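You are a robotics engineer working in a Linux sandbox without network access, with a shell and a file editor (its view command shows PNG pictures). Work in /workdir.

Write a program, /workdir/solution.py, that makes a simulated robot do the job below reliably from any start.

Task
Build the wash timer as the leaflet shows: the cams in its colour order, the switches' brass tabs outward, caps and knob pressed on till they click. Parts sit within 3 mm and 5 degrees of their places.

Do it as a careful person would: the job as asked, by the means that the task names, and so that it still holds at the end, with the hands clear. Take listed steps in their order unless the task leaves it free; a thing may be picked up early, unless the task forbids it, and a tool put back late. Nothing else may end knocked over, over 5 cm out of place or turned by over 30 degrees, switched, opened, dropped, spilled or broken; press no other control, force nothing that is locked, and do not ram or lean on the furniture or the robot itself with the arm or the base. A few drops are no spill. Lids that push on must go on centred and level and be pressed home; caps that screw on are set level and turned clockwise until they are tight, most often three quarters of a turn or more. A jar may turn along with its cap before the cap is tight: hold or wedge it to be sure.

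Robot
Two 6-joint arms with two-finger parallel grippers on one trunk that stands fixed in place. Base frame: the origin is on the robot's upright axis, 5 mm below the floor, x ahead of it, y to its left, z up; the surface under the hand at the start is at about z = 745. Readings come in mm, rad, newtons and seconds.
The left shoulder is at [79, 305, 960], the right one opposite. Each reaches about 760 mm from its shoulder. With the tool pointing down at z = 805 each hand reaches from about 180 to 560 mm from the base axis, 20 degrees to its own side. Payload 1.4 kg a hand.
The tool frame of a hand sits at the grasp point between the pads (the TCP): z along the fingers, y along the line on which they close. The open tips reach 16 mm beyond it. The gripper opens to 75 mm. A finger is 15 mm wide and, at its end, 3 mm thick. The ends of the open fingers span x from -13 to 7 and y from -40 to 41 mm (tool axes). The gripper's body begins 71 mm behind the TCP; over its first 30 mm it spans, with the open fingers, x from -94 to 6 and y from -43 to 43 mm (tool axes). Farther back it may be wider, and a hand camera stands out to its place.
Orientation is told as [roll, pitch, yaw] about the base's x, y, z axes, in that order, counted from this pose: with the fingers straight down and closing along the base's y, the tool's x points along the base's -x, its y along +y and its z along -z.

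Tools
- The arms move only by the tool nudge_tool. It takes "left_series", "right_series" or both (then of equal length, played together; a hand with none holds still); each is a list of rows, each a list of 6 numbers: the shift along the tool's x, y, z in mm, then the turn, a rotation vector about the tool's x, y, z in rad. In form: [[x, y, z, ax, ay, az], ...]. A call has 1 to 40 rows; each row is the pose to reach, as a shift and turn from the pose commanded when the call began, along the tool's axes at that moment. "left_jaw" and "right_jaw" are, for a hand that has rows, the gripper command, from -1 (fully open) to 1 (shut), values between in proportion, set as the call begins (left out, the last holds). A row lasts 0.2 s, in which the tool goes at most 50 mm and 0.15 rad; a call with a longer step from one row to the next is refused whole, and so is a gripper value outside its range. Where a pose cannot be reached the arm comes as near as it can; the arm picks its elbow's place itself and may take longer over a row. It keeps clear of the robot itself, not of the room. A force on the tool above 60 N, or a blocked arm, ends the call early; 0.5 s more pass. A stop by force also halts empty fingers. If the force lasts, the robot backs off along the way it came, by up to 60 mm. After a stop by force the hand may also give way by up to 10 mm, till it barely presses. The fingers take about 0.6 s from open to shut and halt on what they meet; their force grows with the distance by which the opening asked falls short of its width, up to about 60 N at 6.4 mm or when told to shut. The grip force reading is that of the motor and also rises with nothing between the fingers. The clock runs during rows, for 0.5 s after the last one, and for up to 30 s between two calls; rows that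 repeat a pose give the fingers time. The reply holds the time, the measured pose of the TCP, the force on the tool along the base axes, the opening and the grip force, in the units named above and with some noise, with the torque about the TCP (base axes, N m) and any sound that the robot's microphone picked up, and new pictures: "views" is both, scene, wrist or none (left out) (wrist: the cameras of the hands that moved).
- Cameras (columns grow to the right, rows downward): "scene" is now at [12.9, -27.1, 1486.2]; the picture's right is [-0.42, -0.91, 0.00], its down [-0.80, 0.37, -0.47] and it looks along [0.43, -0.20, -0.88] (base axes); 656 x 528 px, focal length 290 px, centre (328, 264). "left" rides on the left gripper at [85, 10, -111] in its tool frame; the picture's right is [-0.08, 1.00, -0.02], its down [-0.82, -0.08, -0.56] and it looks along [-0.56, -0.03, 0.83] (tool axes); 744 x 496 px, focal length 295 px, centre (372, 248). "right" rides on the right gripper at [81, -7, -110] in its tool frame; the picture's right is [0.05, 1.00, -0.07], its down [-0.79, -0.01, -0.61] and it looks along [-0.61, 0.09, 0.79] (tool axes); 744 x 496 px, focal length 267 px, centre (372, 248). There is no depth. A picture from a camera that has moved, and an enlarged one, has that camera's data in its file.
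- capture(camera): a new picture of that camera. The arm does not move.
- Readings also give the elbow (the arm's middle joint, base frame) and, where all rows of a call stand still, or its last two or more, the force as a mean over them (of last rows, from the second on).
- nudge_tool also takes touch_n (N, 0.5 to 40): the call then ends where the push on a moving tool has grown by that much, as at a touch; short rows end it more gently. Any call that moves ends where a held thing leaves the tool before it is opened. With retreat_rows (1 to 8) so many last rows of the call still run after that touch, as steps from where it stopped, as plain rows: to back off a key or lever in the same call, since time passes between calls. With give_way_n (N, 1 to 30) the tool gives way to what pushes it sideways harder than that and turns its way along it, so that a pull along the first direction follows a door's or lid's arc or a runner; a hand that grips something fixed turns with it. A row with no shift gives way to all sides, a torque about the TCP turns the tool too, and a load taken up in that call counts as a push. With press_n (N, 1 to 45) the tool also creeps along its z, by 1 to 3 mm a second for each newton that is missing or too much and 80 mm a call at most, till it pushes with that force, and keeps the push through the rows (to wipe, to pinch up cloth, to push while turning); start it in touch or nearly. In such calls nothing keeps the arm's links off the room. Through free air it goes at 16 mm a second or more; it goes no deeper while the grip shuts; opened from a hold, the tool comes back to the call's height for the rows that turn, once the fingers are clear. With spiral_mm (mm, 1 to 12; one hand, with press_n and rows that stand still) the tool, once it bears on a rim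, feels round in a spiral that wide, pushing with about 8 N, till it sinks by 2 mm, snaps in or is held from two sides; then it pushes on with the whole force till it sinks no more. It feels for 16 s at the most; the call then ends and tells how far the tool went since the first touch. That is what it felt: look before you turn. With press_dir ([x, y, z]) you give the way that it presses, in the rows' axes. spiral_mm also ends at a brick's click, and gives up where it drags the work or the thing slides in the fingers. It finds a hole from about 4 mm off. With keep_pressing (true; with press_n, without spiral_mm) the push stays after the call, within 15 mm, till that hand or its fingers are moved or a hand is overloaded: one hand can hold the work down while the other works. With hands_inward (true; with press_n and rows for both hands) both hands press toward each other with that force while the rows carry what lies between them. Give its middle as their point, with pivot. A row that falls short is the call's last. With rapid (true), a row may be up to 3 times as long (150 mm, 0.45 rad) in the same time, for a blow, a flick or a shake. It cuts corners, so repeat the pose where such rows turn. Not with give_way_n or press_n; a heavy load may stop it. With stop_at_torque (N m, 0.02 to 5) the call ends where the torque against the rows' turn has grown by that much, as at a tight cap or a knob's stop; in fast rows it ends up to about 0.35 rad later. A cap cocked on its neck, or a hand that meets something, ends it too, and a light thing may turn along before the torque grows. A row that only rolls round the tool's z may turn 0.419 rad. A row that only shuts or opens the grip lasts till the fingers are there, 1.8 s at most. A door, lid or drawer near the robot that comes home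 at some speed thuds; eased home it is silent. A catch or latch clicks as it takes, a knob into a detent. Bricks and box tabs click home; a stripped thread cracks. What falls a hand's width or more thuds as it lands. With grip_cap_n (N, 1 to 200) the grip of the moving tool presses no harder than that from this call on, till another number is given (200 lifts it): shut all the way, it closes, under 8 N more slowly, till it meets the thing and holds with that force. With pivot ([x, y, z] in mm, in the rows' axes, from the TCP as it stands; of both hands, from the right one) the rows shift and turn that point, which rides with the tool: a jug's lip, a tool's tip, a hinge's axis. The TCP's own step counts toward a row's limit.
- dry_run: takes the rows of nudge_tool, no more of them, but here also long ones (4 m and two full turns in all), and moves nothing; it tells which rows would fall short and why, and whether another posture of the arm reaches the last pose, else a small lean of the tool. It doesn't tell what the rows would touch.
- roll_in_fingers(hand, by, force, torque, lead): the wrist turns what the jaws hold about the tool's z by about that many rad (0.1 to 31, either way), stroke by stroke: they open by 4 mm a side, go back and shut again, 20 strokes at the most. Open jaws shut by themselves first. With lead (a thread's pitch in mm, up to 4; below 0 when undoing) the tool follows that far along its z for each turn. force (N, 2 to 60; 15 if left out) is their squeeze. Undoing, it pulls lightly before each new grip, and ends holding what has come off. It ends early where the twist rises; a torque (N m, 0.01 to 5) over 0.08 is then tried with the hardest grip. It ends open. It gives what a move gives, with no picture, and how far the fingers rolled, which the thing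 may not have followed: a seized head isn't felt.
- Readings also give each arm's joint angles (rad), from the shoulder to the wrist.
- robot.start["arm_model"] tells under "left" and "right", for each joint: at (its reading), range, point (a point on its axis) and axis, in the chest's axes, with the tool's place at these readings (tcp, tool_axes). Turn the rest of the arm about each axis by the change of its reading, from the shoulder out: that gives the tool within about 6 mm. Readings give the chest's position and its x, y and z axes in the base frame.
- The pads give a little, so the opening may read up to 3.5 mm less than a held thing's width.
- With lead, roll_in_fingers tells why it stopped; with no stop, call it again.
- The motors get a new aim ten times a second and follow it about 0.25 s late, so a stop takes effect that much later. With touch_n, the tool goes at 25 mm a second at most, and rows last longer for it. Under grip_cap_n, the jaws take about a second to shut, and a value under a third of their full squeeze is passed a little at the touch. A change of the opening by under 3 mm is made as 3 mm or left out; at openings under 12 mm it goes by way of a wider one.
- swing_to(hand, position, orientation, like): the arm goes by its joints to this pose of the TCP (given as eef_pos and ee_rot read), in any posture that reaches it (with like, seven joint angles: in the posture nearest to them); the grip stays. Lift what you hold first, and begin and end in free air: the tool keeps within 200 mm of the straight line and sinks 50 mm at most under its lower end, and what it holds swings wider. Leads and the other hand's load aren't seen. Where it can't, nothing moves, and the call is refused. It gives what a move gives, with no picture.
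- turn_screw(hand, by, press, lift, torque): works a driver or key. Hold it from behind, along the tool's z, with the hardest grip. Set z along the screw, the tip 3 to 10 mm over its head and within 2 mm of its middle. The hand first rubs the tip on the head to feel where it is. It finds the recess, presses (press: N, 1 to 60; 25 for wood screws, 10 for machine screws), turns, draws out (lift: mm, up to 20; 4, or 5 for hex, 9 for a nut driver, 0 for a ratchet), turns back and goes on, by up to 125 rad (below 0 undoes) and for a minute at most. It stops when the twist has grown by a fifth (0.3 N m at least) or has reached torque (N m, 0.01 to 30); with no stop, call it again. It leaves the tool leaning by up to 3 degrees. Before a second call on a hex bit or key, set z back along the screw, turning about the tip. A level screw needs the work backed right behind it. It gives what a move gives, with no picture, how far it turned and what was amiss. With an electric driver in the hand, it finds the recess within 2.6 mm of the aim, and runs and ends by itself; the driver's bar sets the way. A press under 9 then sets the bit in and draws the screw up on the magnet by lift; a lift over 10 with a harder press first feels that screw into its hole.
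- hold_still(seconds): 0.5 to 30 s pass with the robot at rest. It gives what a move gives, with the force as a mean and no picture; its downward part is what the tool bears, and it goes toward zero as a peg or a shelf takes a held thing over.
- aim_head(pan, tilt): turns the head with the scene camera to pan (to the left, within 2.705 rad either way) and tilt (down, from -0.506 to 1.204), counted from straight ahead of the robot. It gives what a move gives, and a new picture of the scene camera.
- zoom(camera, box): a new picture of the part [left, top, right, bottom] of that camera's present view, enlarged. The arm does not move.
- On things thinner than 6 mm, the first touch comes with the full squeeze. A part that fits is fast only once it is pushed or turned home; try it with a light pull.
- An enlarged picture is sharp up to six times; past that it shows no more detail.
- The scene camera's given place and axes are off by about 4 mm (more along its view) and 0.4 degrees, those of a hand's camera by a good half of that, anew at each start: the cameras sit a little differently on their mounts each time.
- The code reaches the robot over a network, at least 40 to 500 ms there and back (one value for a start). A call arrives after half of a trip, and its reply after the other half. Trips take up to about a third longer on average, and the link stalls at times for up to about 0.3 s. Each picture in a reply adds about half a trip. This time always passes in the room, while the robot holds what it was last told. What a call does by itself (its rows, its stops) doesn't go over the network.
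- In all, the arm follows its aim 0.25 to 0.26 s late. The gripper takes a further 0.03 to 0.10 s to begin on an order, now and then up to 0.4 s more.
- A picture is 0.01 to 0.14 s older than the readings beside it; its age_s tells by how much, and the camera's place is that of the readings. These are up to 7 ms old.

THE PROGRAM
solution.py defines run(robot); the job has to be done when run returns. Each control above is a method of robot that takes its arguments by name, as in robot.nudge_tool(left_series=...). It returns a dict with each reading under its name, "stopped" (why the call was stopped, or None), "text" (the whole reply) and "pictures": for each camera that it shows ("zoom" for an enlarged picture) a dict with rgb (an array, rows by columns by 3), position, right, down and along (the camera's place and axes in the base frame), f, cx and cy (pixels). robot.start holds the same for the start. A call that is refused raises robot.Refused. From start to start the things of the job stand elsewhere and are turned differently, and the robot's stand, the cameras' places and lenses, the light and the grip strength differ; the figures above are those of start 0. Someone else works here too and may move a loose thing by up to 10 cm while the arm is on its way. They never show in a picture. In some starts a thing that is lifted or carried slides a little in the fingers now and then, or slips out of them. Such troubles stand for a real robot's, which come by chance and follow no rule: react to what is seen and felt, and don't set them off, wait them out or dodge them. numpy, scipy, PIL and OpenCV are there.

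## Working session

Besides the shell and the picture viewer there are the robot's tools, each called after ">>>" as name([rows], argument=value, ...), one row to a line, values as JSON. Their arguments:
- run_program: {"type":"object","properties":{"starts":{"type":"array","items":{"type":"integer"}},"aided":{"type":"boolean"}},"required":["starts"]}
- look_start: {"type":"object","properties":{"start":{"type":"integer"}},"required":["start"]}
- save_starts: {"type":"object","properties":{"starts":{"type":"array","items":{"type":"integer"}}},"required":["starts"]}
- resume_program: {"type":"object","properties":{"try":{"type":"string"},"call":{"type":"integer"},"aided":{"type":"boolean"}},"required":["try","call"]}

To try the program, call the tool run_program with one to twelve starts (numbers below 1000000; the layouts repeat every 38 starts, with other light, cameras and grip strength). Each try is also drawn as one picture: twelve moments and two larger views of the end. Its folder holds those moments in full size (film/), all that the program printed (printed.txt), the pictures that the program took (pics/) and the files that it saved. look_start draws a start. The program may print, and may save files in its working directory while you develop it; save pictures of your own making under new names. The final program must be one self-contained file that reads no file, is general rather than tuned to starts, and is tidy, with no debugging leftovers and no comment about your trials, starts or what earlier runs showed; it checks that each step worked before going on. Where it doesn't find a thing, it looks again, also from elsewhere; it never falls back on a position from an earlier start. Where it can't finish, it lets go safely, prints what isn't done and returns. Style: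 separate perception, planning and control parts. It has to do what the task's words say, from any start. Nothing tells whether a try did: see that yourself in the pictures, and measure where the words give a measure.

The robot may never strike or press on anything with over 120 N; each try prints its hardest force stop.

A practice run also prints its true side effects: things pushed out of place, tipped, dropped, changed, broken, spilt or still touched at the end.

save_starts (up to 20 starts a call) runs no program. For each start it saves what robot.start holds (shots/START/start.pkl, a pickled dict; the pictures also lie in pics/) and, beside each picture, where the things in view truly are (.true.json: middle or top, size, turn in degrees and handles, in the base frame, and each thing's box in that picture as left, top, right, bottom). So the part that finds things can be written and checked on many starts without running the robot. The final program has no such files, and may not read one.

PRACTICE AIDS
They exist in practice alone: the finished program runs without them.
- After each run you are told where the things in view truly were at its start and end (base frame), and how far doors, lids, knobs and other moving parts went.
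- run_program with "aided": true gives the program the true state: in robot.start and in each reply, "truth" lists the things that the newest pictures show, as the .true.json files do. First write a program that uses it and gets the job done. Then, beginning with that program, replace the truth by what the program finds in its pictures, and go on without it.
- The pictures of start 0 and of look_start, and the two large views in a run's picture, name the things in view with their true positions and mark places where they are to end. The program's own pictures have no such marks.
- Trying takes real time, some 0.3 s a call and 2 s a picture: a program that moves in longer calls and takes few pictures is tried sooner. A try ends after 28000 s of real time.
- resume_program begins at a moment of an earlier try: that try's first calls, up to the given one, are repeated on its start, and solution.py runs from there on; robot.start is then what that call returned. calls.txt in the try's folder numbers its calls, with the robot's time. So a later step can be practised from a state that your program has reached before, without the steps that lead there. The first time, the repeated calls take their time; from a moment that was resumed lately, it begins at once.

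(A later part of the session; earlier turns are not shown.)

```bash
cd /workdir && cat src/30_vision.py
```

```text
# ==================================================================================================
# PERCEPTION: fitting shapes to the edges in a picture
# ==================================================================================================

def camera_pose(picture):
    left, _, right = np.linalg.svd(np.stack([picture[k] for k in ("right", "down", "along")], 1))
    return make_pose(left @ right, picture["position"])


def edge_field(image):
    """Per pixel the doubled direction of the gradient, of length 1 at a clear edge."""
    gx, gy = cv2.Sobel(image, -1, 1, 0, scale=1 / 8), cv2.Sobel(image, -1, 0, 1, scale=1 / 8)
    xx, yy, xy = (cv2.transform(a * b, np.ones((1, 3))) for a, b in ((gx, gx), (gy, gy), (gx, gy)))
    grain = 12 + 4 * min(float(np.median((xx + yy)[::5, ::5])), 15)
    return np.dstack([xx - yy, 2 * xy]) / (xx + yy + grain)[..., None]


def doubled(directions):
    """What edge_field holds on edges that run in these directions."""
    x, y = directions[..., 0], directions[..., 1]
    return np.stack([y * y - x * x, -2 * x * y], -1)


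class Camera:
    def __init__(self, pose, focal, centre, size):
        self.pose, self.focal = pose, float(focal)
        self.centre, self.size = np.asarray(centre, float), np.asarray(size)

    @property
    def eye(self):
        return self.pose[:3, 3]

    def depth(self, points):
        return (points - self.eye) @ self.pose[:3, 2]

    def project(self, points):
        local = (np.asarray(points, float) - self.eye) @ self.pose[:3, :3]
        return self.centre - 0.5 + self.focal * local[..., :2] / np.maximum(local[..., 2:], 1)

    def inside(self, pixels, border=3):
        return ((pixels >= border) & (pixels <= self.size - 1 - border)).all(-1)

    def box_round(self, points, most=6.0):
        """The part of the picture to enlarge so that it shows these points."""
        pixels = np.clip(self.project(points), 0, self.size)
        low, high = pixels.min(0), pixels.max(0)
        half = self.size / 2 * np.clip(((high - low) / self.size).max(), 1 / most, 1)
        middle = np.clip((low + high) / 2, half, self.size - half)
        return np.r_[middle - half, middle + half]


class View(Camera):
    """A picture with its camera, and the convex solids that hide things in it."""

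    def __init__(self, picture, pose=None, blockers=()):
        rgb = np.asarray(picture["rgb"])
        super().__init__(camera_pose(picture) if pose is None else pose, picture["f"],
                         (picture["cx"], picture["cy"]), rgb.shape[1::-1])
        self.image = cv2.GaussianBlur(rgb.astype(np.float32), (0, 0), 0.7)
        self.blockers = list(blockers)
        self._fields = {}

    def field(self, blur):
        if blur not in self._fields:
            self._fields[blur] = (cv2.GaussianBlur(self.field(0), (0, 0), blur) if blur
                                  else edge_field(self.image))
        return self._fields[blur]

    def sample(self, pixels, image=None):
        grid = pixels.reshape(-1, pixels.shape[-2], 2).astype(np.float32)
        values = cv2.remap(self.image if image is None else image, grid, None, cv2.INTER_LINEAR,
                           borderMode=cv2.BORDER_REPLICATE)
        return values.reshape(*pixels.shape[:-1], -1)

    def sees(self, points):
        seen = self.inside(self.project(points)) & (self.depth(points) > 75)
        for planes in self.blockers:
            seen &= ~hidden_by(planes, points, self.eye)
        return seen

    def colour(self, points):
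        return np.median(self.sample(self.project(points)), 0)

    def edges(self, shape, pose):
        """The edges of a shape that show in this view, in the shape's own frame."""
        points, directions, weights = visible_edges(shape, apply(invert(pose), self.eye))
        seen = self.sees(apply(pose, points))
        return points[seen], directions[seen], weights[seen]

    def trace(self, pose, points, directions):
        """Where edges lie in the picture and which way they run there."""
        pixels = self.project(apply(pose, points))
        return pixels, unit(self.project(apply(pose, points + 0.1 * directions)) - pixels)

    def support(self, pixels, tangents, blur=1.0):
        """How well the picture agrees with edges at these pixels, from -1 to 1."""
        return (self.sample(pixels, self.field(blur)) * doubled(tangents)).sum(-1)

    def edges_near(self, pixels, tangents, normals, reach):
        """Offset and quality of the three best edges within reach of each pixel."""
        step, gap = (0.5, 2) if reach < 8 else (1.0, 1)
        offsets = np.arange(-reach - 1, reach + 1.01, step)
        across = pixels[:, None] + normals[:, None] * offsets[:, None]
        profile = sum(self.sample(across + tangents[:, None] * k) for k in (-1, 0, 1)) / 3
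        slope = length(profile[:, gap:] - profile[:, :-gap])
        offsets = ((offsets[gap:] + offsets[:-gap]) / 2)[1:-1]
        before, here, after = slope[:, :-2], slope[:, 1:-1], slope[:, 2:]
        peaks = np.where((here >= before) & (here > after), here, 0)
        offsets = offsets + step / 2 * (before - after) / np.minimum(before - 2 * here + after, -1e-6)
        best = np.argsort(-peaks, axis=1)[:, :3]
        offsets, peaks = (np.take_along_axis(values, best, 1) for values in (offsets, peaks))
        offsets = offsets.clip(-reach - 1, reach + 1)
        agreement = self.support(pixels[:, None] + normals[:, None] * offsets[..., None],
                                 tangents[:, None])
        quality = peaks / (peaks + 10) * np.sqrt(peaks / (peaks[:, :1] + 1e-6))
        return offsets, quality * np.clip(agreement * 4 - 0.3, 0, 1)


@dataclass
class Match:
    """A pose that was fitted, and the share of the shape's edges that were found there."""

    pose: np.ndarray
    score: float
    spread: np.ndarray = None                     # covariance of the shift and turn


def fit(view, shape, guess, freedom, reaches=(8, 5, 3, 2, 2), axes=np.eye(3)):
    """Draws a shape onto the edges near it.

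    freedom tells how far it may be expected to shift along and turn about the given axes.
    """
    frame = np.kron(np.eye(2), axes)
    prior = frame @ np.diag(1 / np.square(freedom)) @ frame.T
    pose = guess
    for reach in reaches:
        points, directions, weights = view.edges(shape, pose)
        if len(points) < 10:
            return Match(guess, 0.0, np.linalg.inv(prior))
        pixels, tangents = view.trace(pose, points, directions)
        normals = tangents[:, ::-1] * [1, -1]
        offsets, quality = view.edges_near(pixels, tangents, normals, reach)
        for scale in reach / np.array([2, 3, 4]):
            placed = apply(pose, points)
            misses = offsets - ((view.project(placed) - pixels) * normals).sum(1)[:, None]
            trust = quality / (1 + (misses / scale) ** 2) ** 2
            best = np.arange(len(points)), trust.argmax(1)
            misses, trust = misses[best], trust[best] * weights / (2 * scale) ** 2
            local = (placed - view.eye) @ view.pose[:3, :3]
            pull = np.c_[normals, -(normals * local[:, :2]).sum(1) / local[:, 2]]
            pull = pull * view.focal / local[:, 2:] @ view.pose[:3, :3].T
            jacobian = np.c_[pull, np.cross(placed - pose[:3, 3], pull)]
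            stiffness = jacobian.T @ (jacobian * trust[:, None]) + prior
            step = np.linalg.solve(
                stiffness, jacobian.T @ (trust * misses) - prior @ difference(pose, guess))
            pose = make_pose(from_rotvec(step[3:]) @ pose[:3, :3], pose[:3, 3] + step[:3])
    tolerance = max(1.0, 0.3 * view.focal / view.depth(pose[:3, 3]))
    found = (np.abs(misses) < tolerance) & (trust > 0)
    return Match(pose, found @ weights / weights.sum(), np.linalg.inv(stiffness))


def slide(view, shape, guess, reach, turns=(0.0,), keep=1, blur=2.0):
    """The likeliest poses of a shape within reach (mm) of a guess, across the line of sight."""
    scale = view.depth(guess[:3, 3]) / view.focal
    count = min(int(reach / scale / blur), 40)
    steps = np.arange(-count, count + 1) * blur
    shifts = np.stack(np.meshgrid(steps, steps), -1).reshape(-1, 2)
    results = []
    for turn in turns:
        pose = guess @ level_pose(0, 0, 0, turn)
        points, directions, _ = view.edges(shape, pose)
        if len(points) >= 10:
            every = 1 + len(points) // 300
            pixels, tangents = view.trace(pose, points[::every], directions[::every])
            scores = view.support(pixels + shifts[:, None], tangents, blur).mean(1)
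            shift = view.pose[:3, :2] @ shifts[scores.argmax()] * scale
            results.append(Match(shifted(pose, shift), scores.max()))
    return [match.pose for match in ranked(results)[:keep]] or [guess]


def ranked(matches):
    return sorted(matches, key=lambda match: -match.score)


class Plan:
    """A view redrawn as if seen squarely onto a plane, to search it for flat outlines."""

    def __init__(self, view, plane, size, step, blur=1.0):
        """The plane is a pose: the plan runs from its origin along its x and y."""
        self.plane, self.step = plane, step
        grid = np.stack(np.meshgrid(*(np.arange(0, extent, step) for extent in size)), -1)
        pixels = view.project(apply(plane, at_height(grid, 0)))
        self.image = view.sample(pixels)
        self.shown = view.inside(pixels)
        edges = cv2.GaussianBlur(edge_field(self.image) * self.shown[..., None], (0, 0), blur)
        self.padded = [fft.next_fast_len(extent + int(30 / step)) for extent in self.shown.shape]
        self.spectrum = fft.fft2(edges[..., 0] + 1j * edges[..., 1], self.padded)

    def scores(self, points, directions, yaw):
        """How well an outline, turned by yaw, agrees with the plan at each place."""
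        rotation = rot_z(yaw)[:2, :2]
        columns, rows = np.rint(points @ rotation.T / self.step).astype(int).T
        stencil = np.zeros(self.padded, np.complex64)
        np.add.at(stencil, (rows % self.padded[0], columns % self.padded[1]),
                  doubled(directions @ rotation.T) @ [1, 1j] / len(points))
        scores = fft.ifft2(self.spectrum * np.conj(fft.fft2(stencil))).real
        return scores[:self.shown.shape[0], :self.shown.shape[1]]

    def search(self, points, directions, yaws, count, apart):
        """The best few places of an outline, at least apart (mm) from each other."""
        best, best_yaw = np.full(self.shown.shape, -1.0), np.zeros(self.shown.shape)
        for yaw in yaws:
            scores = self.scores(points, directions, yaw)
            best_yaw[scores > best] = yaw
            best = np.maximum(best, scores)
        matches = []
        for _ in range(count):
            _, score, _, (column, row) = cv2.minMaxLoc(best)
            spot = level_pose(column * self.step, row * self.step, 0, best_yaw[row, column])
            matches.append(Match(self.plane @ spot, score))
            cv2.circle(best, (column, row), int(apart / self.step), -1, -1)
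        return matches
```

```bash
cd /workdir && cat src/40_finding.py
```

```text
# ==================================================================================================
# PERCEPTION: finding the things on the table
# ==================================================================================================

TABLE_GUESS = 742.0
WORK_AREA = np.array([[110.0, -820.0], [830.0, 820.0]])
HUES = {"red": 2, "orange": 26, "yellow": 52, "green": 140, "blue": 222}
LYING = np.array([4, 4, 2, 0.01, 0.01, 0.1])      # freedom of a thing that lies on the table


@dataclass(eq=False)
class Part:
    kind: Kind
    pose: np.ndarray
    score: float = 0.0

    @property
    def place(self):
        return self.pose[:3, 3]


def plan_of(view, area, z, step, blur=1.0):
    return Plan(view, level_pose(*area[0], z), area[1] - area[0], step, blur)


def turns_of(period, step):
    return np.arange(0, period - step / 2, step) if period else [0.0]


def find_gearbox(view, table, shape=GEARBOX.shape):
    plan = plan_of(view, WORK_AREA, table + DECK, 2.0)
    spots = plan.search(*face_edges(GEARBOX.shape, DECK), turns_of(np.pi * 2, 4 * DEG), 4, 60)
    matches = [fit(view, shape, spot.pose @ level_pose(0, 0, -DECK, turn),
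                   [15, 15, 15, 0.005, 0.005, 0.1], (8, 6, 4, 3, 2, 2))
               for spot in spots for turn in (0, np.pi)]
    return ranked(matches)[0]


def colour_mismatch(rgb, colour):
    """From 0 to 1: how unlike a white-balanced sample is to a named colour."""
    hue, saturation, _ = cv2.cvtColor(np.float32([[rgb]]), cv2.COLOR_RGB2HSV)[0, 0]
    vivid = np.clip((saturation - 0.12) / 0.15, 0, 1)
    if colour not in HUES:
        return vivid
    return min(1, abs(wrap(hue - HUES[colour], 360)) / 60 + (1 - vivid) / 2)


def ring(pose, radius, z):
    return apply(pose, at_height(circle(radius), z))


def best_turn(view, kind, pose):
    """The turn about its middle at which a disc agrees best with the view."""
    points, directions = (at_height(values, z) for values, z in
                          zip(face_edges(kind.shape, kind.height), (kind.height, 0)))
    weights = np.where(length(points[:, :2]) < 19, 3.0, 1.0)
    blur = max(1.0, round(0.25 * view.focal / view.depth(pose[:3, 3])))
    poses = [pose @ level_pose(0, 0, 0, turn) for turn in turns_of(kind.period, 2 * DEG)]
    pixels, tangents = np.stack([view.trace(each, points, directions) for each in poses], 1)
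    return poses[np.argmax(view.support(pixels, tangents, blur) @ weights)]


def search_pattern(kind):
    """The outline by which a kind is searched, and the turns in which it is tried."""
    if kind is SWITCH:
        return *face_edges(kind.shape, PLATE), turns_of(np.pi, 6 * DEG)
    if kind is BRIDGE:
        return *face_edges(kind.shape, PLATE), turns_of(np.pi, 2 * DEG)
    radii = {RATCHET: (23.8, 5.4), DIAL: (28, 25.8, 18.2, 5.4), SPACER: (8, 4.45), CAP: (8,),
             KNOB: (14, 10.8)}.get(kind, (23, 5.4))
    shape = [Prism(circle(radius), 0, spacing=radius / 8) for radius in radii]
    return *face_edges(shape, 0), [0.0]


def narrowing(view, pose, start):
    """Reaches in pixels for a fit whose guess may be off by start (mm)."""
    reach = max(4.0, start * view.focal / view.depth(pose[:3, 3]))
    return [*np.geomspace(reach, 2, 2 + int(np.log2(reach / 2) * 1.3)), 2]


def flat_contrast(view, pose):
    """How sharp an edge the view shows where a disc at this pose has the flat of its hole."""
    grid = np.stack(np.meshgrid(np.linspace(-3.6, 3.6, 19), np.arange(-4.2, -2.55, 0.1)), -1)
    rows = view.sample(view.project(apply(pose, at_height(grid, PLATE))))
    return np.sqrt(length(rows[3:] - rows[:-3])).mean(1).max()


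def settle(view, kind, pose, freedom):
    """Fits a part whose middle is known to a millimetre or two, in whatever turn."""
    def fitted(guess):
        return fit(view, kind.shape, guess, freedom, narrowing(view, pose, 2))

    if kind is SWITCH:
        return ranked(fitted(pose @ level_pose(0, 0, 0, turn)) for turn in (0, np.pi))[0]
    if kind.period <= np.pi:
        return fitted(pose)
    match = fitted(best_turn(view, kind, fitted(best_turn(view, kind, pose)).pose))
    if kind is RATCHET:
        match.pose = max((match.pose @ level_pose(0, 0, 0, tooth * 12 * DEG) for tooth in range(30)),
                         key=lambda each: flat_contrast(view, each))
    return match


def track(view, kind, guess, reach, freedom, axes=np.eye(3)):
    """Fits a part that has shifted a little, if at all."""
    blur = round(0.5 * view.focal / view.depth(guess[:3, 3]), 1)
    return ranked(fit(view, kind.shape, pose, freedom, narrowing(view, guess, 1.5), axes)
                  for pose in [guess, *slide(view, kind.shape, guess, reach, blur=blur)])[0]


def colour_penalty(view, part, white):
    """What to take off a match's score because its colour is wrong."""
    kind = part.kind
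    if kind in (CAP, KNOB):
        radius = kind.shape[0].outline.max()
        body, ground = (view.colour(ring(part.pose, r, kind.height - 4)) / white
                        for r in (radius - 1.5, radius + 6))
        return 0.3 * colour_mismatch(body + 0.2, "white") + 0.3 * (body.sum() > 0.9 * ground.sum())
    face = view.colour(ring(part.pose, 12 if kind is not SWITCH else 7, PLATE)) / white
    for colour, cam in CAMS.items():
        if kind is cam:
            return 0.4 * colour_mismatch(face, colour)
    if kind is RATCHET:
        return 0.3 * max(0, colour_mismatch(face, "yellow") - 0.3)
    return 0.0


def footprint(kind, pose):
    """The convex outline of a thing as seen from above."""
    corners = np.vstack([at_height(prism.outline, z) for prism in kind.shape
                         for z in (prism.z0, prism.z1)])
    return cv2.convexHull(np.float32(apply(pose, corners)[:, :2]))[:, 0].astype(float)


def distance_to(outline, points):
    """Distance of points from a convex outline, below zero inside; a little short at corners."""
    sides = unit(np.roll(outline, -1, 0) - outline)
    normals = sides[:, ::-1] * [1, -1]
    normals *= np.sign(((outline - outline.mean(0)) * normals).sum(1))[:, None]
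    return (np.asarray(points)[..., :2] @ normals.T - (outline * normals).sum(1)).max(-1)


def find_parts(view, wanted, area, table, white, taken, step=1.0, least=0.55):
    """Loose parts in an area. wanted gives the number of each kind; taken, outlines to pass over."""
    plans, spots, found = {}, {}, []
    for kind, count in wanted.items():
        if kind.height not in plans:
            plans[kind.height] = plan_of(view, area, table + 2 + kind.height, step, 1 / step)
        family = "cams" if kind in CAMS.values() else kind
        if family not in spots:
            tries = 12 if family in ("cams", RATCHET) else 40 if kind is CAP else 2 * count + 6
            spots[family] = plans[kind.height].search(*search_pattern(kind), tries, 12)
        for spot in spots[family]:
            if all(distance_to(outline, spot.pose[:3, 3]) > 0 for outline in taken):
                match = settle(view, kind, raised(spot.pose, -kind.height), LYING)
                part = Part(kind, match.pose)
                part.score = match.score - colour_penalty(view, part, white)
                found.append(part)
    parts = []
    for part in ranked(found):
        room = sum(other.kind is part.kind for other in parts) < wanted[part.kind]
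        if part.score > least and room and all(
                distance_to(footprint(other.kind, other.pose), part.place) > 3 for other in parts):
            parts.append(part)
    return parts


def find_near(view, part, reach):
    """A lying part within reach of where it is thought to be."""
    kind, matches = part.kind, [Match(part.pose, 0.0)]
    half = length(footprint(kind, np.eye(4))).max() + reach + 3
    area = part.place[:2] + np.array([[-half], [half]])
    plan = plan_of(view, area, part.place[2] + kind.height, 0.7, 1.3)
    turns = yaw_of(part.pose) + (np.arange(-20, 21, 2) * DEG if kind.period else np.zeros(1))
    for spot in plan.search(*face_edges(kind.shape, kind.height), turns, 4, 4):
        if length(spot.pose[:2, 3] - part.place[:2]) < reach:
            matches.append(settle(view, kind, raised(spot.pose, -kind.height),
                                  [5, 5, 5, 0.01, 0.01, 0.1]))
    return ranked(matches)[0]


def find_trays(view, table, facing):
    """Poses of the trays, which lie about square to the table and have a bright rim."""
    def brightness(pose):
        lines = at_height([TRAY.points * scale for scale in (0.98, 1, 1.02)], 0)
        inner, rim, outer = view.sample(view.project(apply(pose, lines))) @ [2, 0, -1]
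        return np.tanh((rim - np.maximum(inner, outer)) / 20).sum()

    plan = plan_of(view, WORK_AREA, table + TRAY_RIM, 2.0, 1.5)
    spots = plan.search(TRAY.points, TRAY.directions, facing + np.arange(-44, 45) * DEG, 2, 200)
    shifts = [level_pose(x, y, 0) for x in range(-16, 17) for y in range(-16, 17)]
    return [raised(max((spot.pose @ shift for shift in shifts), key=brightness), -TRAY_RIM)
            for spot in spots if spot.score > 0.45]


def find_leaflet(view, table):
    """The pose of the leaflet, which leans on the table and faces the robot."""
    points, directions = (at_height(values[::4], 0) for values in face_edges(LEAFLET, 0))
    feet = np.stack(np.meshgrid(np.arange(420, 1000, 7), np.arange(-700, 700, 6)), -1)
    feet = at_height(feet.reshape(-1, 2), table + 4)
    guesses = []
    for facing in np.arange(-60, 61, 3) * DEG:
        rotation = rot_z(facing - np.pi / 2) @ rot_x(LEAFLET_LEAN)
        spots = feet[np.abs(np.arctan2(feet[:, 1], feet[:, 0]) - facing) < 30 * DEG]
        pixels = view.project(spots[:, None] + points @ rotation.T)
        _, tangents = view.trace(make_pose(rotation, spots.mean(0)), points, directions)
        scores = (view.support(pixels, tangents, 3.0) * view.inside(pixels)).mean(1)
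        guesses.append(Match(make_pose(rotation, spots[scores.argmax()]), scores.max()))
    return ranked(fit(view, LEAFLET, guess.pose, [20, 20, 10, 0.05, 0.05, 0.1], (10, 8, 5, 3, 2))
                  for guess in ranked(guesses)[:4])[0]


def name_colours(samples):
    """Gives each of six white-balanced samples one of the cams' colours."""
    costs = np.array([[colour_mismatch(rgb, colour) ** 2 for colour in CAMS] for rgb in samples])
    rows, columns = linear_sum_assignment(costs)
    return [list(CAMS)[k] for k in columns] if costs[rows, columns].max() < 0.5 else None


def read_leaflet(view, leaflet):
    """The cams' colours from the bottom up, as steps 3 to 8 call for them."""
    samples = []
    for step in range(3, 9):
        left, bottom, right, top = leaflet_panel(step)
        icon = circle(4, right - 11, top - 8.7) * [1, 0.6] + [0, 0.4 * (top - 8.7)]
        cam, paper = (view.colour(apply(leaflet, at_height(outline, 0)))
                      for outline in (icon, circle(3, left + 10, bottom + 8)))
        samples.append(cam / paper)
    return name_colours(samples)
```

```bash
cd /workdir && cat src/45_arm_model.py src/47_looking.py
```

```text
# ==================================================================================================
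# PERCEPTION: where the hands truly are
# ==================================================================================================

class ArmModel:
    """An arm with the errors of its joints' zeros, its sag, its place and its camera's mount."""

    SPREADS = np.r_[[0.05] * 6, 0, 0.0015, 0.005, 0.007, 0.007, 0, [10] * 3, [3] * 3, [0.005] * 3]
    SCATTER = np.array([0.5, 0.5, 0.6, 0.0025, 0.0025, 0.002])

    def __init__(self, ideal, mount, errors=0.0):
        self.ideal, self.given_mount = ideal, mount
        self.zeros, self.sag, self.shift, mount_shift, mount_turn = np.split(
            errors * self.SPREADS, [6, 12, 15, 18])
        self.mount = make_pose(from_rotvec(mount_turn) @ mount[:3, :3], mount[:3, 3] + mount_shift)

    def tool(self, joints):
        bent = joints + self.zeros + self.sag * self.ideal.weight_torques(joints)
        return shifted(self.ideal.forward(bent), self.shift)

    def jacobian(self, joints, point):
        return self.ideal.jacobian(joints + self.zeros, point)

    def joints(self, tool):
        """Joint angles within their stops that bring the tool to a pose, or near to it."""
        joints = self.ideal.clipped(self.ideal.inverse(shifted(tool, -self.shift))) - self.zeros
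        return self.ideal.clipped(joints - self.sag * self.ideal.weight_torques(joints))

    def margin(self, tool):
        """How far the joints stay from their stops, and the elbow from straight, at a pose."""
        joints = self.ideal.inverse(shifted(tool, -self.shift))
        return min(self.ideal.margin(joints), self.ideal.margin(joints - self.zeros),
                   joints[2] - self.ideal.LEAST_ELBOW)

    def fitted_to(self, sightings):
        """The model that explains pairs of joint angles and camera poses, and what is left over."""
        def misses(errors):
            model = ArmModel(self.ideal, self.given_mount, errors)
            return np.r_[np.ravel([difference(model.tool(joints), camera @ invert(model.mount))
                                   / self.SCATTER for joints, camera in sightings]), errors]

        best = least_squares(misses, np.zeros(len(self.SPREADS)))
        best = least_squares(misses, best.x, loss="soft_l1", f_scale=2.0)
        return ArmModel(self.ideal, self.given_mount, best.x), np.abs(best.fun).max()


# ==================================================================================================
# PERCEPTION: looking with the head and with the hands
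# ==================================================================================================

def surroundings(kind, pose, margin):
    """Corners of a box round a thing."""
    outline = footprint(kind, np.eye(4))
    box = rectangle(*(outline.min(0) - margin), *(outline.max(0) + margin))
    top = max(prism.z1 for prism in kind.shape)
    return apply(pose, np.vstack([at_height(box, 0), at_height(box, top)]))


class HeadEye:
    """What the head camera tells."""

    ZOOM = 4

    def __init__(self, link):
        self.link = link

    def view(self):
        """One sharp view of the table, pieced together from enlarged pictures."""
        wide = self.link.picture("scene")
        rgb = np.asarray(wide["rgb"], np.float32)
        height, width = (extent // self.ZOOM for extent in rgb.shape[:2])
        top = height // 6

        def tile(x, y):
            picture = self.link.picture("scene", (x, y, x + width, y + height))
            sharp = cv2.resize(np.float32(picture["rgb"]), (self.ZOOM * width, self.ZOOM * height))
            small = cv2.resize(sharp, (width, height), interpolation=cv2.INTER_AREA)
            gain = np.median((rgb[y:y + height, x:x + width] + 1) / (small + 1), (0, 1))
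            return np.clip(sharp * gain, 0, 255).astype(np.uint8)

        mosaic = np.vstack([np.hstack([tile(column * width, top + row * height)
                                       for column in range(self.ZOOM)]) for row in range(3)])
        return View(dict(wide, rgb=mosaic, f=wide["f"] * self.ZOOM, cx=wide["cx"] * self.ZOOM,
                         cy=(wide["cy"] - top) * self.ZOOM))

    def gearbox_unmoved(self, world):
        wide = View(self.link.picture("scene"))
        box = wide.box_round(surroundings(GEARBOX, world.gearbox, 10), self.ZOOM)
        match = fit(View(self.link.picture("scene", box)), assembly_shape(world.fitted),
                    world.gearbox, LYING)
        NOTE("unmoved", True, score=match.score, d=difference(match.pose, world.gearbox))  # DEV
        return match.score > 0.5 and length(difference(match.pose, world.gearbox)[:2]) < 2


class HandEye:
    """What the camera of one hand tells."""

    def __init__(self, arm):
        self.arm = arm

    def view(self, points, blockers=(), zoom=5.0):
        arm, camera = self.arm, self.arm.camera
        picture = arm.link.picture(arm.side, camera.box_round(points, zoom))
        hand = [hull_planes(piece) for piece in apply(arm.tool, hand_solids(arm.opening))]
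        return View(picture, camera.pose, [*hand, *blockers])

    def own_place(self, gearbox):
        """The camera's pose, told from how the gearbox looks from here."""
        view = self.view(surroundings(GEARBOX, gearbox, 45))
        blur = round(2 * view.focal / view.depth(gearbox[:3, 3]), 1)
        match = ranked(fit(view, GEARBOX.shape, guess, [20, 20, 20, 0.1, 0.1, 0.1],
                           narrowing(view, guess, 7))
                       for guess in slide(view, GEARBOX.shape, gearbox, 60, (-0.08, 0, 0.08), 3, blur))[0]
        match = fit(view, GEARBOX.shape, match.pose, [20, 20, 20, 0.1, 0.1, 0.1])
        SHOW("own", view, GEARBOX.shape, match)  # DEV
        return Match(gearbox @ invert(match.pose) @ view.pose, match.score)

    def gearbox(self, guess, seats, held, reach):
        """The gearbox within reach of a guess, with these seats filled and that part in the hand."""
        blockers = solids_of(held.kind.shape, self.arm.tool @ held.pose) if held else []
        view, shape = self.view(surroundings(GEARBOX, guess, reach), blockers), assembly_shape(seats)
        guesses = [guess] + (slide(view, shape, guess, reach) if reach > 3 else [])
        match = ranked(fit(view, shape, each, [5, 5, 5, 0.005, 0.005, 0.05], narrowing(view, each, 3))
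                       for each in guesses)[0]
        SHOW("gearbox", view, shape, match, guess=guess, seats=len(seats))  # DEV
        if match.score < 0.55:
            raise Trouble("the gearbox is not where it was")
        return match.pose

    def lying(self, part, reach):
        """The pose of a part on the table."""
        view = self.view(surroundings(part.kind, part.pose, reach + 3))
        if reach > 10:
            match = find_near(view, part, reach)
        else:
            match = track(view, part.kind, part.pose, reach, [5, 5, 3, 0.01, 0.01, 0.05])
        SHOW("lying", view, part.kind.shape, match, guess=part.pose, kind=part.kind.name)  # DEV
        if match.score < 0.5:
            raise Trouble(f"the {part.kind.name} is not where it was")
        return match.pose

    def seated(self, gearbox, seats, seat, turn):
        """How the part on a seat sits, in the gearbox's frame; seats are those filled before."""
        pose = gearbox @ level_pose(seat.x, 0, seat.z, turn)
        shape = [prism for prism in assembly_shape(seats) if prism.z1 > seat.z + 1]
        view = self.view(surroundings(seat.kind, pose, 8), solids_of(shape, gearbox))
        match = fit(view, seat.kind.shape, pose, [0.7, 0.7, 3, 0.02, 0.02, 0.1], narrowing(view, pose, 2.5))
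        SHOW("seated", view, seat.kind.shape, match, guess=pose, kind=seat.kind.name)  # DEV
        return Match(invert(gearbox) @ match.pose, match.score)

    def held(self, kind, guess, blockers=()):
        """The pose of a part between the fingers, in the tool frame."""
        tool = self.arm.tool
        view = self.view(surroundings(kind, tool @ guess, 6), blockers)
        match = track(view, kind, tool @ guess, 6, [3, 2, 3, 0.02, 0.1, 0.06], tool[:3, :3])
        SHOW("held", view, kind.shape, match, guess=tool @ guess, kind=kind.name, tool=tool, opening=self.arm.opening)  # DEV
        if match.score < 0.3:
            raise Trouble(f"the {kind.name} does not sit in the fingers as it should")
        return invert(tool) @ match.pose
```

```bash
cd /workdir && cat src/50_planning.py
```

```text
# ==================================================================================================
# PLANNING
# ==================================================================================================

FULL_OPENING = 75.0
TIP = np.array([-3.5, 0.0, 16.0])                 # middle of the fingers' ends, in the tool frame
FINGER = np.array([[16, -10.5, 3, 3], [0, -24, 5, 5], [-15, -38, 6, 8], [-58, -80, 7, 24]], float)
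"""Sections of a finger: z, least x, greatest x, thickness."""
TRAVEL_HEIGHT = 175.0                             # clears the gearbox
TILTS = np.array([0, 10, 18, 26, 32, 37, 42]) * DEG
AZIMUTHS = np.arange(24) * 15 * DEG


@dataclass(eq=False)
class Seat:
    """Where a part belongs on the gearbox, and the height at which it meets its shaft or posts."""

    kind: Kind
    x: float
    z: float
    entry: float
    clicks: bool = False

    @property
    def pose(self):
        return level_pose(self.x, 0, self.z)


def assembly_steps(colours):
    """The leaflet's steps in their order."""
    seats = [Seat(RATCHET, 0, DECK, SHAFT_TOP)]
    for layer, colour in enumerate(colours):
        z = PLINTH + layer * PLATE
        seats += [Seat(SWITCH, PIN_X, z, PIN_TOP), Seat(CAMS[colour], 0, z, SHAFT_TOP)]
    top = DECK + PILLAR + PLATE
    seats += [Seat(SPACER, x, DECK, POST_TOP) for x in (POST_X, -POST_X)]
    seats += [Seat(BRIDGE, 0, DECK + PILLAR, SHAFT_TOP)]
    seats += [Seat(CAP, x, top, POST_TOP, clicks=True) for x in (POST_X, -POST_X)]
    return seats + [Seat(DIAL, 0, top, SHAFT_TOP), Seat(KNOB, 0, top + PLATE, SHAFT_TOP, True)]


class Obstacles:
    """Things in the way, each as a convex outline and the height of its top."""

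    def __init__(self, blocks):
        """A block is a pose, an outline in its frame and the top in its frame."""
        self.normals, self.offsets, self.tops = [], [], []
        for pose, outline, top in blocks:
            corners = apply(pose, at_height(outline, top))
            normals = polar(1, yaw_of(pose) + np.arange(12) * np.pi / 6)
            self.normals.append(normals)
            self.offsets.append((corners[:, :2] @ normals.T).max(0))
            self.tops.append(corners[:, 2].max())
        self.normals, self.offsets = np.array(self.normals), np.array(self.offsets)
        self.tops = np.array(self.tops)

    def distances(self, points, which=slice(None)):
        """Per obstacle and point, the distance as seen from above."""
        return (self.normals[which] @ points[:, :2].T - self.offsets[which, :, None]).max(1)

    def clearance(self, points, radii=0.0):
        near = (self.tops > points[:, 2].min() - 20) & (self.distances(points[:1])[:, 0] < 230)
        gaps = np.maximum(self.distances(points, near), points[:, 2] - self.tops[near, None])
        return (gaps - radii).min(initial=20.0)


@dataclass
class World:
    """What is known of the table and the things on it."""

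    gearbox: np.ndarray
    leaflet: np.ndarray
    trays: list
    loose: list = field(default_factory=list)
    fitted: list = field(default_factory=list)
    known_table: np.ndarray = None                # outline of what has been seen to bear things

    @property
    def table(self):
        return self.gearbox[2, 3]

    def tray_outlines(self):
        return [apply(tray, at_height(TRAY.outline, 0))[:, :2] for tray in self.trays]

    def floor(self, point):
        in_tray = any(distance_to(outline, point) < 0 for outline in self.tray_outlines())
        return self.table + TRAY_FLOOR * in_tray

    def mark_table(self):
        corners = np.vstack([footprint(GEARBOX, self.gearbox), *self.tray_outlines(),
                             *(footprint(part.kind, part.pose) for part in self.loose)])
        self.known_table = cv2.convexHull(np.float32(corners))[:, 0].astype(float)

    def obstacles(self, without=(), seat=None):
        """Everything but the given parts and the shaft, pins or post of the given seat."""
        blocks = [(self.gearbox, prism.outline, prism.z1 + 1) for prism in GEARBOX.shape
                  if prism.planes is not None and not (
                      seat and prism.z1 > 60 and abs(prism.outline[:, 0].mean() - seat.x) < 1)]
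        things = [(each.kind, self.gearbox @ each.pose) for each in self.fitted]
        things += [(part.kind, part.pose) for part in self.loose if part not in without]
        blocks += [(pose, footprint(kind, np.eye(4)), kind.height) for kind, pose in things]
        sides = np.stack([TRAY.outline, np.roll(TRAY.outline, 1, 0)], 1)
        blocks += [(tray, np.vstack([1.015 * side, 0.985 * side]), TRAY_RIM)
                   for tray in self.trays for side in sides]
        blocks += [(tray, peg, TRAY_RIM + 1) for peg in TRAY_PEGS
                   for tray in sorted(self.trays, key=lambda tray: tray[1, 3])[:1]]
        blocks += [(levelled(self.leaflet), rectangle(-220, back - 10, 220, 200),
                    (back + 25) * np.tan(LEAFLET_LEAN)) for back in range(0, 150, 25)]
        return Obstacles(blocks)


def hand_solids(opening):
    """Corners of the convex pieces of the hand, in the tool frame."""
    pieces = [[[x, y, z] for x in (-95, 8) for y in (-80, 80) for z in (-58, -200)]]
    for sign in (-1, 1):
        for sections in zip(FINGER + [1.5, 0, 0, 0], FINGER[1:]):
            pieces.append([[x, sign * (opening / 2 + y), z] for z, x0, x1, thick in sections
                           for x in (x0 - 1.5, x1 + 1.5) for y in (-1, 1.5 * thick + 1)])
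    return np.array(pieces)


def hand_spheres():
    """Small spheres that cover the shut hand: centres, radii, and the way each moves on opening."""
    spheres = []
    for z in (16, 13, 10, 6, 2, -3, -9, -16, -24, -34, -46):
        x0, x1, thick = (np.interp(-z, -FINGER[:, 0], FINGER[:, k]) for k in (1, 2, 3))
        spheres += [[x, sign * y, z, (16 - z) / 15, sign] for x in np.linspace(x0, x1, 6)
                    for y in (0, thick) for sign in (-1, 1)]
    spheres += [[x, y, -80, 9, 0] for x in np.linspace(-88, 0, 6) for y in np.linspace(-60, 60, 7)]
    spheres += [[x, 0, -118, 12, 0] for x in (0, 20, 40, 60)]
    spheres += [[x, y, z, 6, 0] for x, z in ((80, -112), (98, -100), (111, -115), (98, -132))
                for y in (-20, 0, 20)]
    spheres += [[-44, 0, z, 42, 0] for z in (-135, -170, -210)]
    spheres = np.array(spheres, float)
    return spheres[:, :3], spheres[:, 3], np.outer(spheres[:, 4], [0, 0.5, 0])


HAND_CENTRES, HAND_RADII, HAND_OPENS = hand_spheres()


def hand_clearance(obstacles, tool, opening):
    return obstacles.clearance(apply(tool, HAND_CENTRES + HAND_OPENS * opening), HAND_RADII)


def tool_pose(spot, azimuth, tilt):
    """The fingers' ends at a spot, pointing down and by tilt towards the azimuth."""
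    rotation = rot_z(azimuth) @ rot_y(np.pi - tilt)
    bite = TIP + [min(5.5, 9 * tilt), 0, 0]       # tilted fingers bite with their low corner
    lowest = min((rotation @ [x, 0, TIP[2]])[2] for x in FINGER[0, 1:3])
    return make_pose(rotation, np.asarray(spot, float) - [*(rotation @ bite)[:2], lowest])


def grip_of(kind, azimuth):
    """Where the fingers' ends take a part that they meet at this azimuth, and its width there."""
    if kind in (SWITCH, BRIDGE):
        if abs(wrap(azimuth, np.pi)) < DEG:
            return (0, 0, 0), 44.0 if kind is SWITCH else 34.0
        return None
    height, width = {SPACER: (34, 16.0), CAP: (2.5, 16.0), KNOB: (4, 30.0), RATCHET: (0, 50.0),
                     DIAL: (0, 56.0)}.get(kind, (0, 46.0))
    return (0, 0, height), width


@dataclass
class Grasp:
    side: str
    kind: Kind
    tilt: float
    azimuth: float                                # in the part's frame

    @property
    def pose(self):
        """The tool in the part's frame."""
        return tool_pose(grip_of(self.kind, self.azimuth)[0], self.azimuth, self.tilt)

    @property
    def width(self):
        return grip_of(self.kind, self.azimuth)[1]

    @property
    def opening(self):
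        return self.width + 8


def posture_cost(model, tool):
    """Infinite where an arm cannot take a pose, and high where it barely can."""
    margin = model.margin(tool)
    return np.inf if margin < 4 * DEG else max(0.0, 1 - margin / (20 * DEG)) ** 2


def grasp_costs(models, kind, pose, obstacles, rise=0.0):
    """Cost of each grasp (by side, tilt and azimuth) of a part at a pose and up to rise above."""
    costs = np.full((len(SIDES), len(TILTS), len(AZIMUTHS)), np.inf)
    for (row, column), _ in np.ndenumerate(costs[0]):
        if grip_of(kind, AZIMUTHS[column]):
            grasp = Grasp("", kind, TILTS[row], AZIMUTHS[column])
            tool = pose @ grasp.pose
            reach = [max(posture_cost(each, raised(tool, z)) for z in {0, rise}) for each in models]
            if min(reach) < np.inf:
                room = hand_clearance(obstacles, raised(tool, 3), grasp.opening)
                cramp = np.inf if room < -1 else max(0.0, 1 - room / 4) ** 2 * 2
                costs[:, row, column] = np.array(reach) + cramp + 2 * (grasp.tilt - 0.1) ** 2
    return costs


def grasp_at(kind, costs):
    side, row, column = np.unravel_index(costs.argmin(), costs.shape)
    return Grasp(SIDES[side], kind, TILTS[row], AZIMUTHS[column])


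def by_turn(costs):
    """Costs of grasps for each of the turns of the part that the azimuths give."""
    return np.stack([np.roll(costs, -turn, -1) for turn in range(len(AZIMUTHS))])


def free_spots(world, part, obstacles, count=4):
    """Places to set a part down for either arm or for both, with the turns in which it fits."""
    grid = np.stack(np.meshgrid(*(np.arange(*limits, 15) for limits in WORK_AREA.T)), -1)
    grid = grid[distance_to(world.known_table, grid) < -25]
    room = obstacles.distances(grid).min(0) - grip_of(part.kind, 0)[1] / 2
    grid, room = grid[room > 14], room[room > 14]
    left, right = (np.abs(length(grid - SHOULDERS[side][:2]) - 360) for side in SIDES)
    rim = along_outline(footprint(part.kind, np.eye(4)), 8)[0]
    spots = []
    for remoteness in (np.maximum(left, right), left + right / 3, right + left / 3):
        wanted = len(spots) + count
        for spot in grid[np.argsort(remoteness + 4 * np.maximum(0, 30 - room))]:
            if len(spots) < wanted and all(length(spot - pose[:2, 3]) > 45 for pose, _ in spots):
                rims = [spot + rim @ rot_z(turn)[:2, :2].T for turn in AZIMUTHS]
                fits = [obstacles.distances(each).min() > 9
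                        and distance_to(world.known_table, each).max() < 10 for each in rims]
                if any(fits):
                    spots.append((level_pose(*spot, world.floor(spot)), np.array(fits)))
    return spots


@dataclass
class Move:
    """Take a part with a grasp, and fit it in a turn or else set it down at a stopover."""

    cost: float
    grasp: Grasp
    turn: float = 0.0
    stopover: np.ndarray = None


class Routes:
    """The cheapest ways of one kind of part to its seat, with stopovers to change grip or hand."""

    STOPOVER_COST = 2.0

    def __init__(self, models, world, part, seat):
        self.models, self.kind = models, part.kind
        self.obstacles = world.obstacles([part])
        fitting = grasp_costs(models, self.kind, world.gearbox @ seat.pose,
                              world.obstacles([part], seat), seat.entry - seat.z + 10)
        steep = np.maximum(0, TILTS[:, None] / DEG - 10) ** 2 / 70
        alike = np.abs(wrap(AZIMUTHS, self.kind.period or AZIMUTHS[1])) < DEG
        self.fitting = by_turn(fitting + steep)
        self.fitting[~alike] = np.inf
        self.world, self.part = world, part
        self.spots, self.setting_down = [], np.full((1, *self.fitting.shape), np.inf)

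    def add_stopovers(self):
        self.spots = free_spots(self.world, self.part, self.obstacles)
        if not self.spots:
            return
        stand_in = CAMS["red"] if self.kind in (SWITCH, BRIDGE) else self.kind
        there = np.stack([by_turn(grasp_costs(self.models, stand_in, pose, self.obstacles))
                          for pose, _ in self.spots])
        there[~np.stack([fits for _, fits in self.spots])] = np.inf
        there[..., [not grip_of(self.kind, azimuth) for azimuth in AZIMUTHS]] = np.inf
        for _ in range(3):
            onward = (2 * there + self.from_hand()).min((2, 3, 4), keepdims=True)
            self.setting_down = there + onward + self.STOPOVER_COST

    def from_hand(self):
        return np.minimum(self.fitting.min(0), self.setting_down.min((0, 1)))

    def first_move(self, pose, penalties=0.0):
        taking = grasp_costs(self.models, self.kind, pose, self.obstacles) + penalties
        at_best = taking.min() + self.fitting.min() + self.STOPOVER_COST
        if (taking + self.from_hand()).min() > at_best and not self.spots:
            self.add_stopovers()
        costs = taking + self.from_hand()
        choice = (..., *np.unravel_index(costs.argmin(), costs.shape))
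        fitting, setting_down = self.fitting[choice], self.setting_down[choice]
        move = Move(costs.min(), grasp_at(self.kind, costs), AZIMUTHS[fitting.argmin()])
        if setting_down.min() < fitting.min():
            spot, turn = np.unravel_index(setting_down.argmin(), setting_down.shape)
            move.stopover = self.spots[spot][0] @ level_pose(0, 0, 0, AZIMUTHS[turn])
        return move


def widest_opening(obstacles, tool, width):
    """How far to open the fingers round a part without meeting its neighbours."""
    return max((min(width + more, FULL_OPENING) for more in (16, 12, 8)),
               key=lambda opening: min(3, hand_clearance(obstacles, raised(tool, 3), opening)))


def viewing_poses(model, world, count):
    """Poses from which a hand's camera sees the gearbox, as unlike each other as can be."""
    middle, obstacles = apply(world.gearbox, [0, 0, 60]), world.obstacles()
    poses = []
    for azimuth, tilt, height, across, down in product(
            AZIMUTHS, (-0.2, 0.15, 0.5), (170, 215), (-0.45, 0, 0.45), (-0.5, -0.2)):
        tool = tool_pose([0, 0, world.table + height], azimuth, tilt)
        camera = tool @ model.mount
        ray = camera[:3, :3] @ [across, down, 1]
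        tool = shifted(tool, middle - camera[:3, 3] - ray * (middle[2] - camera[2, 3]) / ray[2])
        if model.margin(tool) > 8 * DEG and hand_clearance(obstacles, tool, FULL_OPENING) > 19:
            poses.append(tool)
    if len(poses) < count:
        return []
    joints = np.array([model.joints(pose) for pose in poses]) * [2, 1, 1, 1, 1.5, 0.6]
    chosen = [length(joints - joints.mean(0)).argmin()]
    while len(chosen) < count:
        chosen.append(length(joints[:, None] - joints[chosen]).min(1).argmax())
    return [poses[index] for index in chosen[:1] + sorted(chosen[1:], key=lambda k: joints[k, 5])]
```

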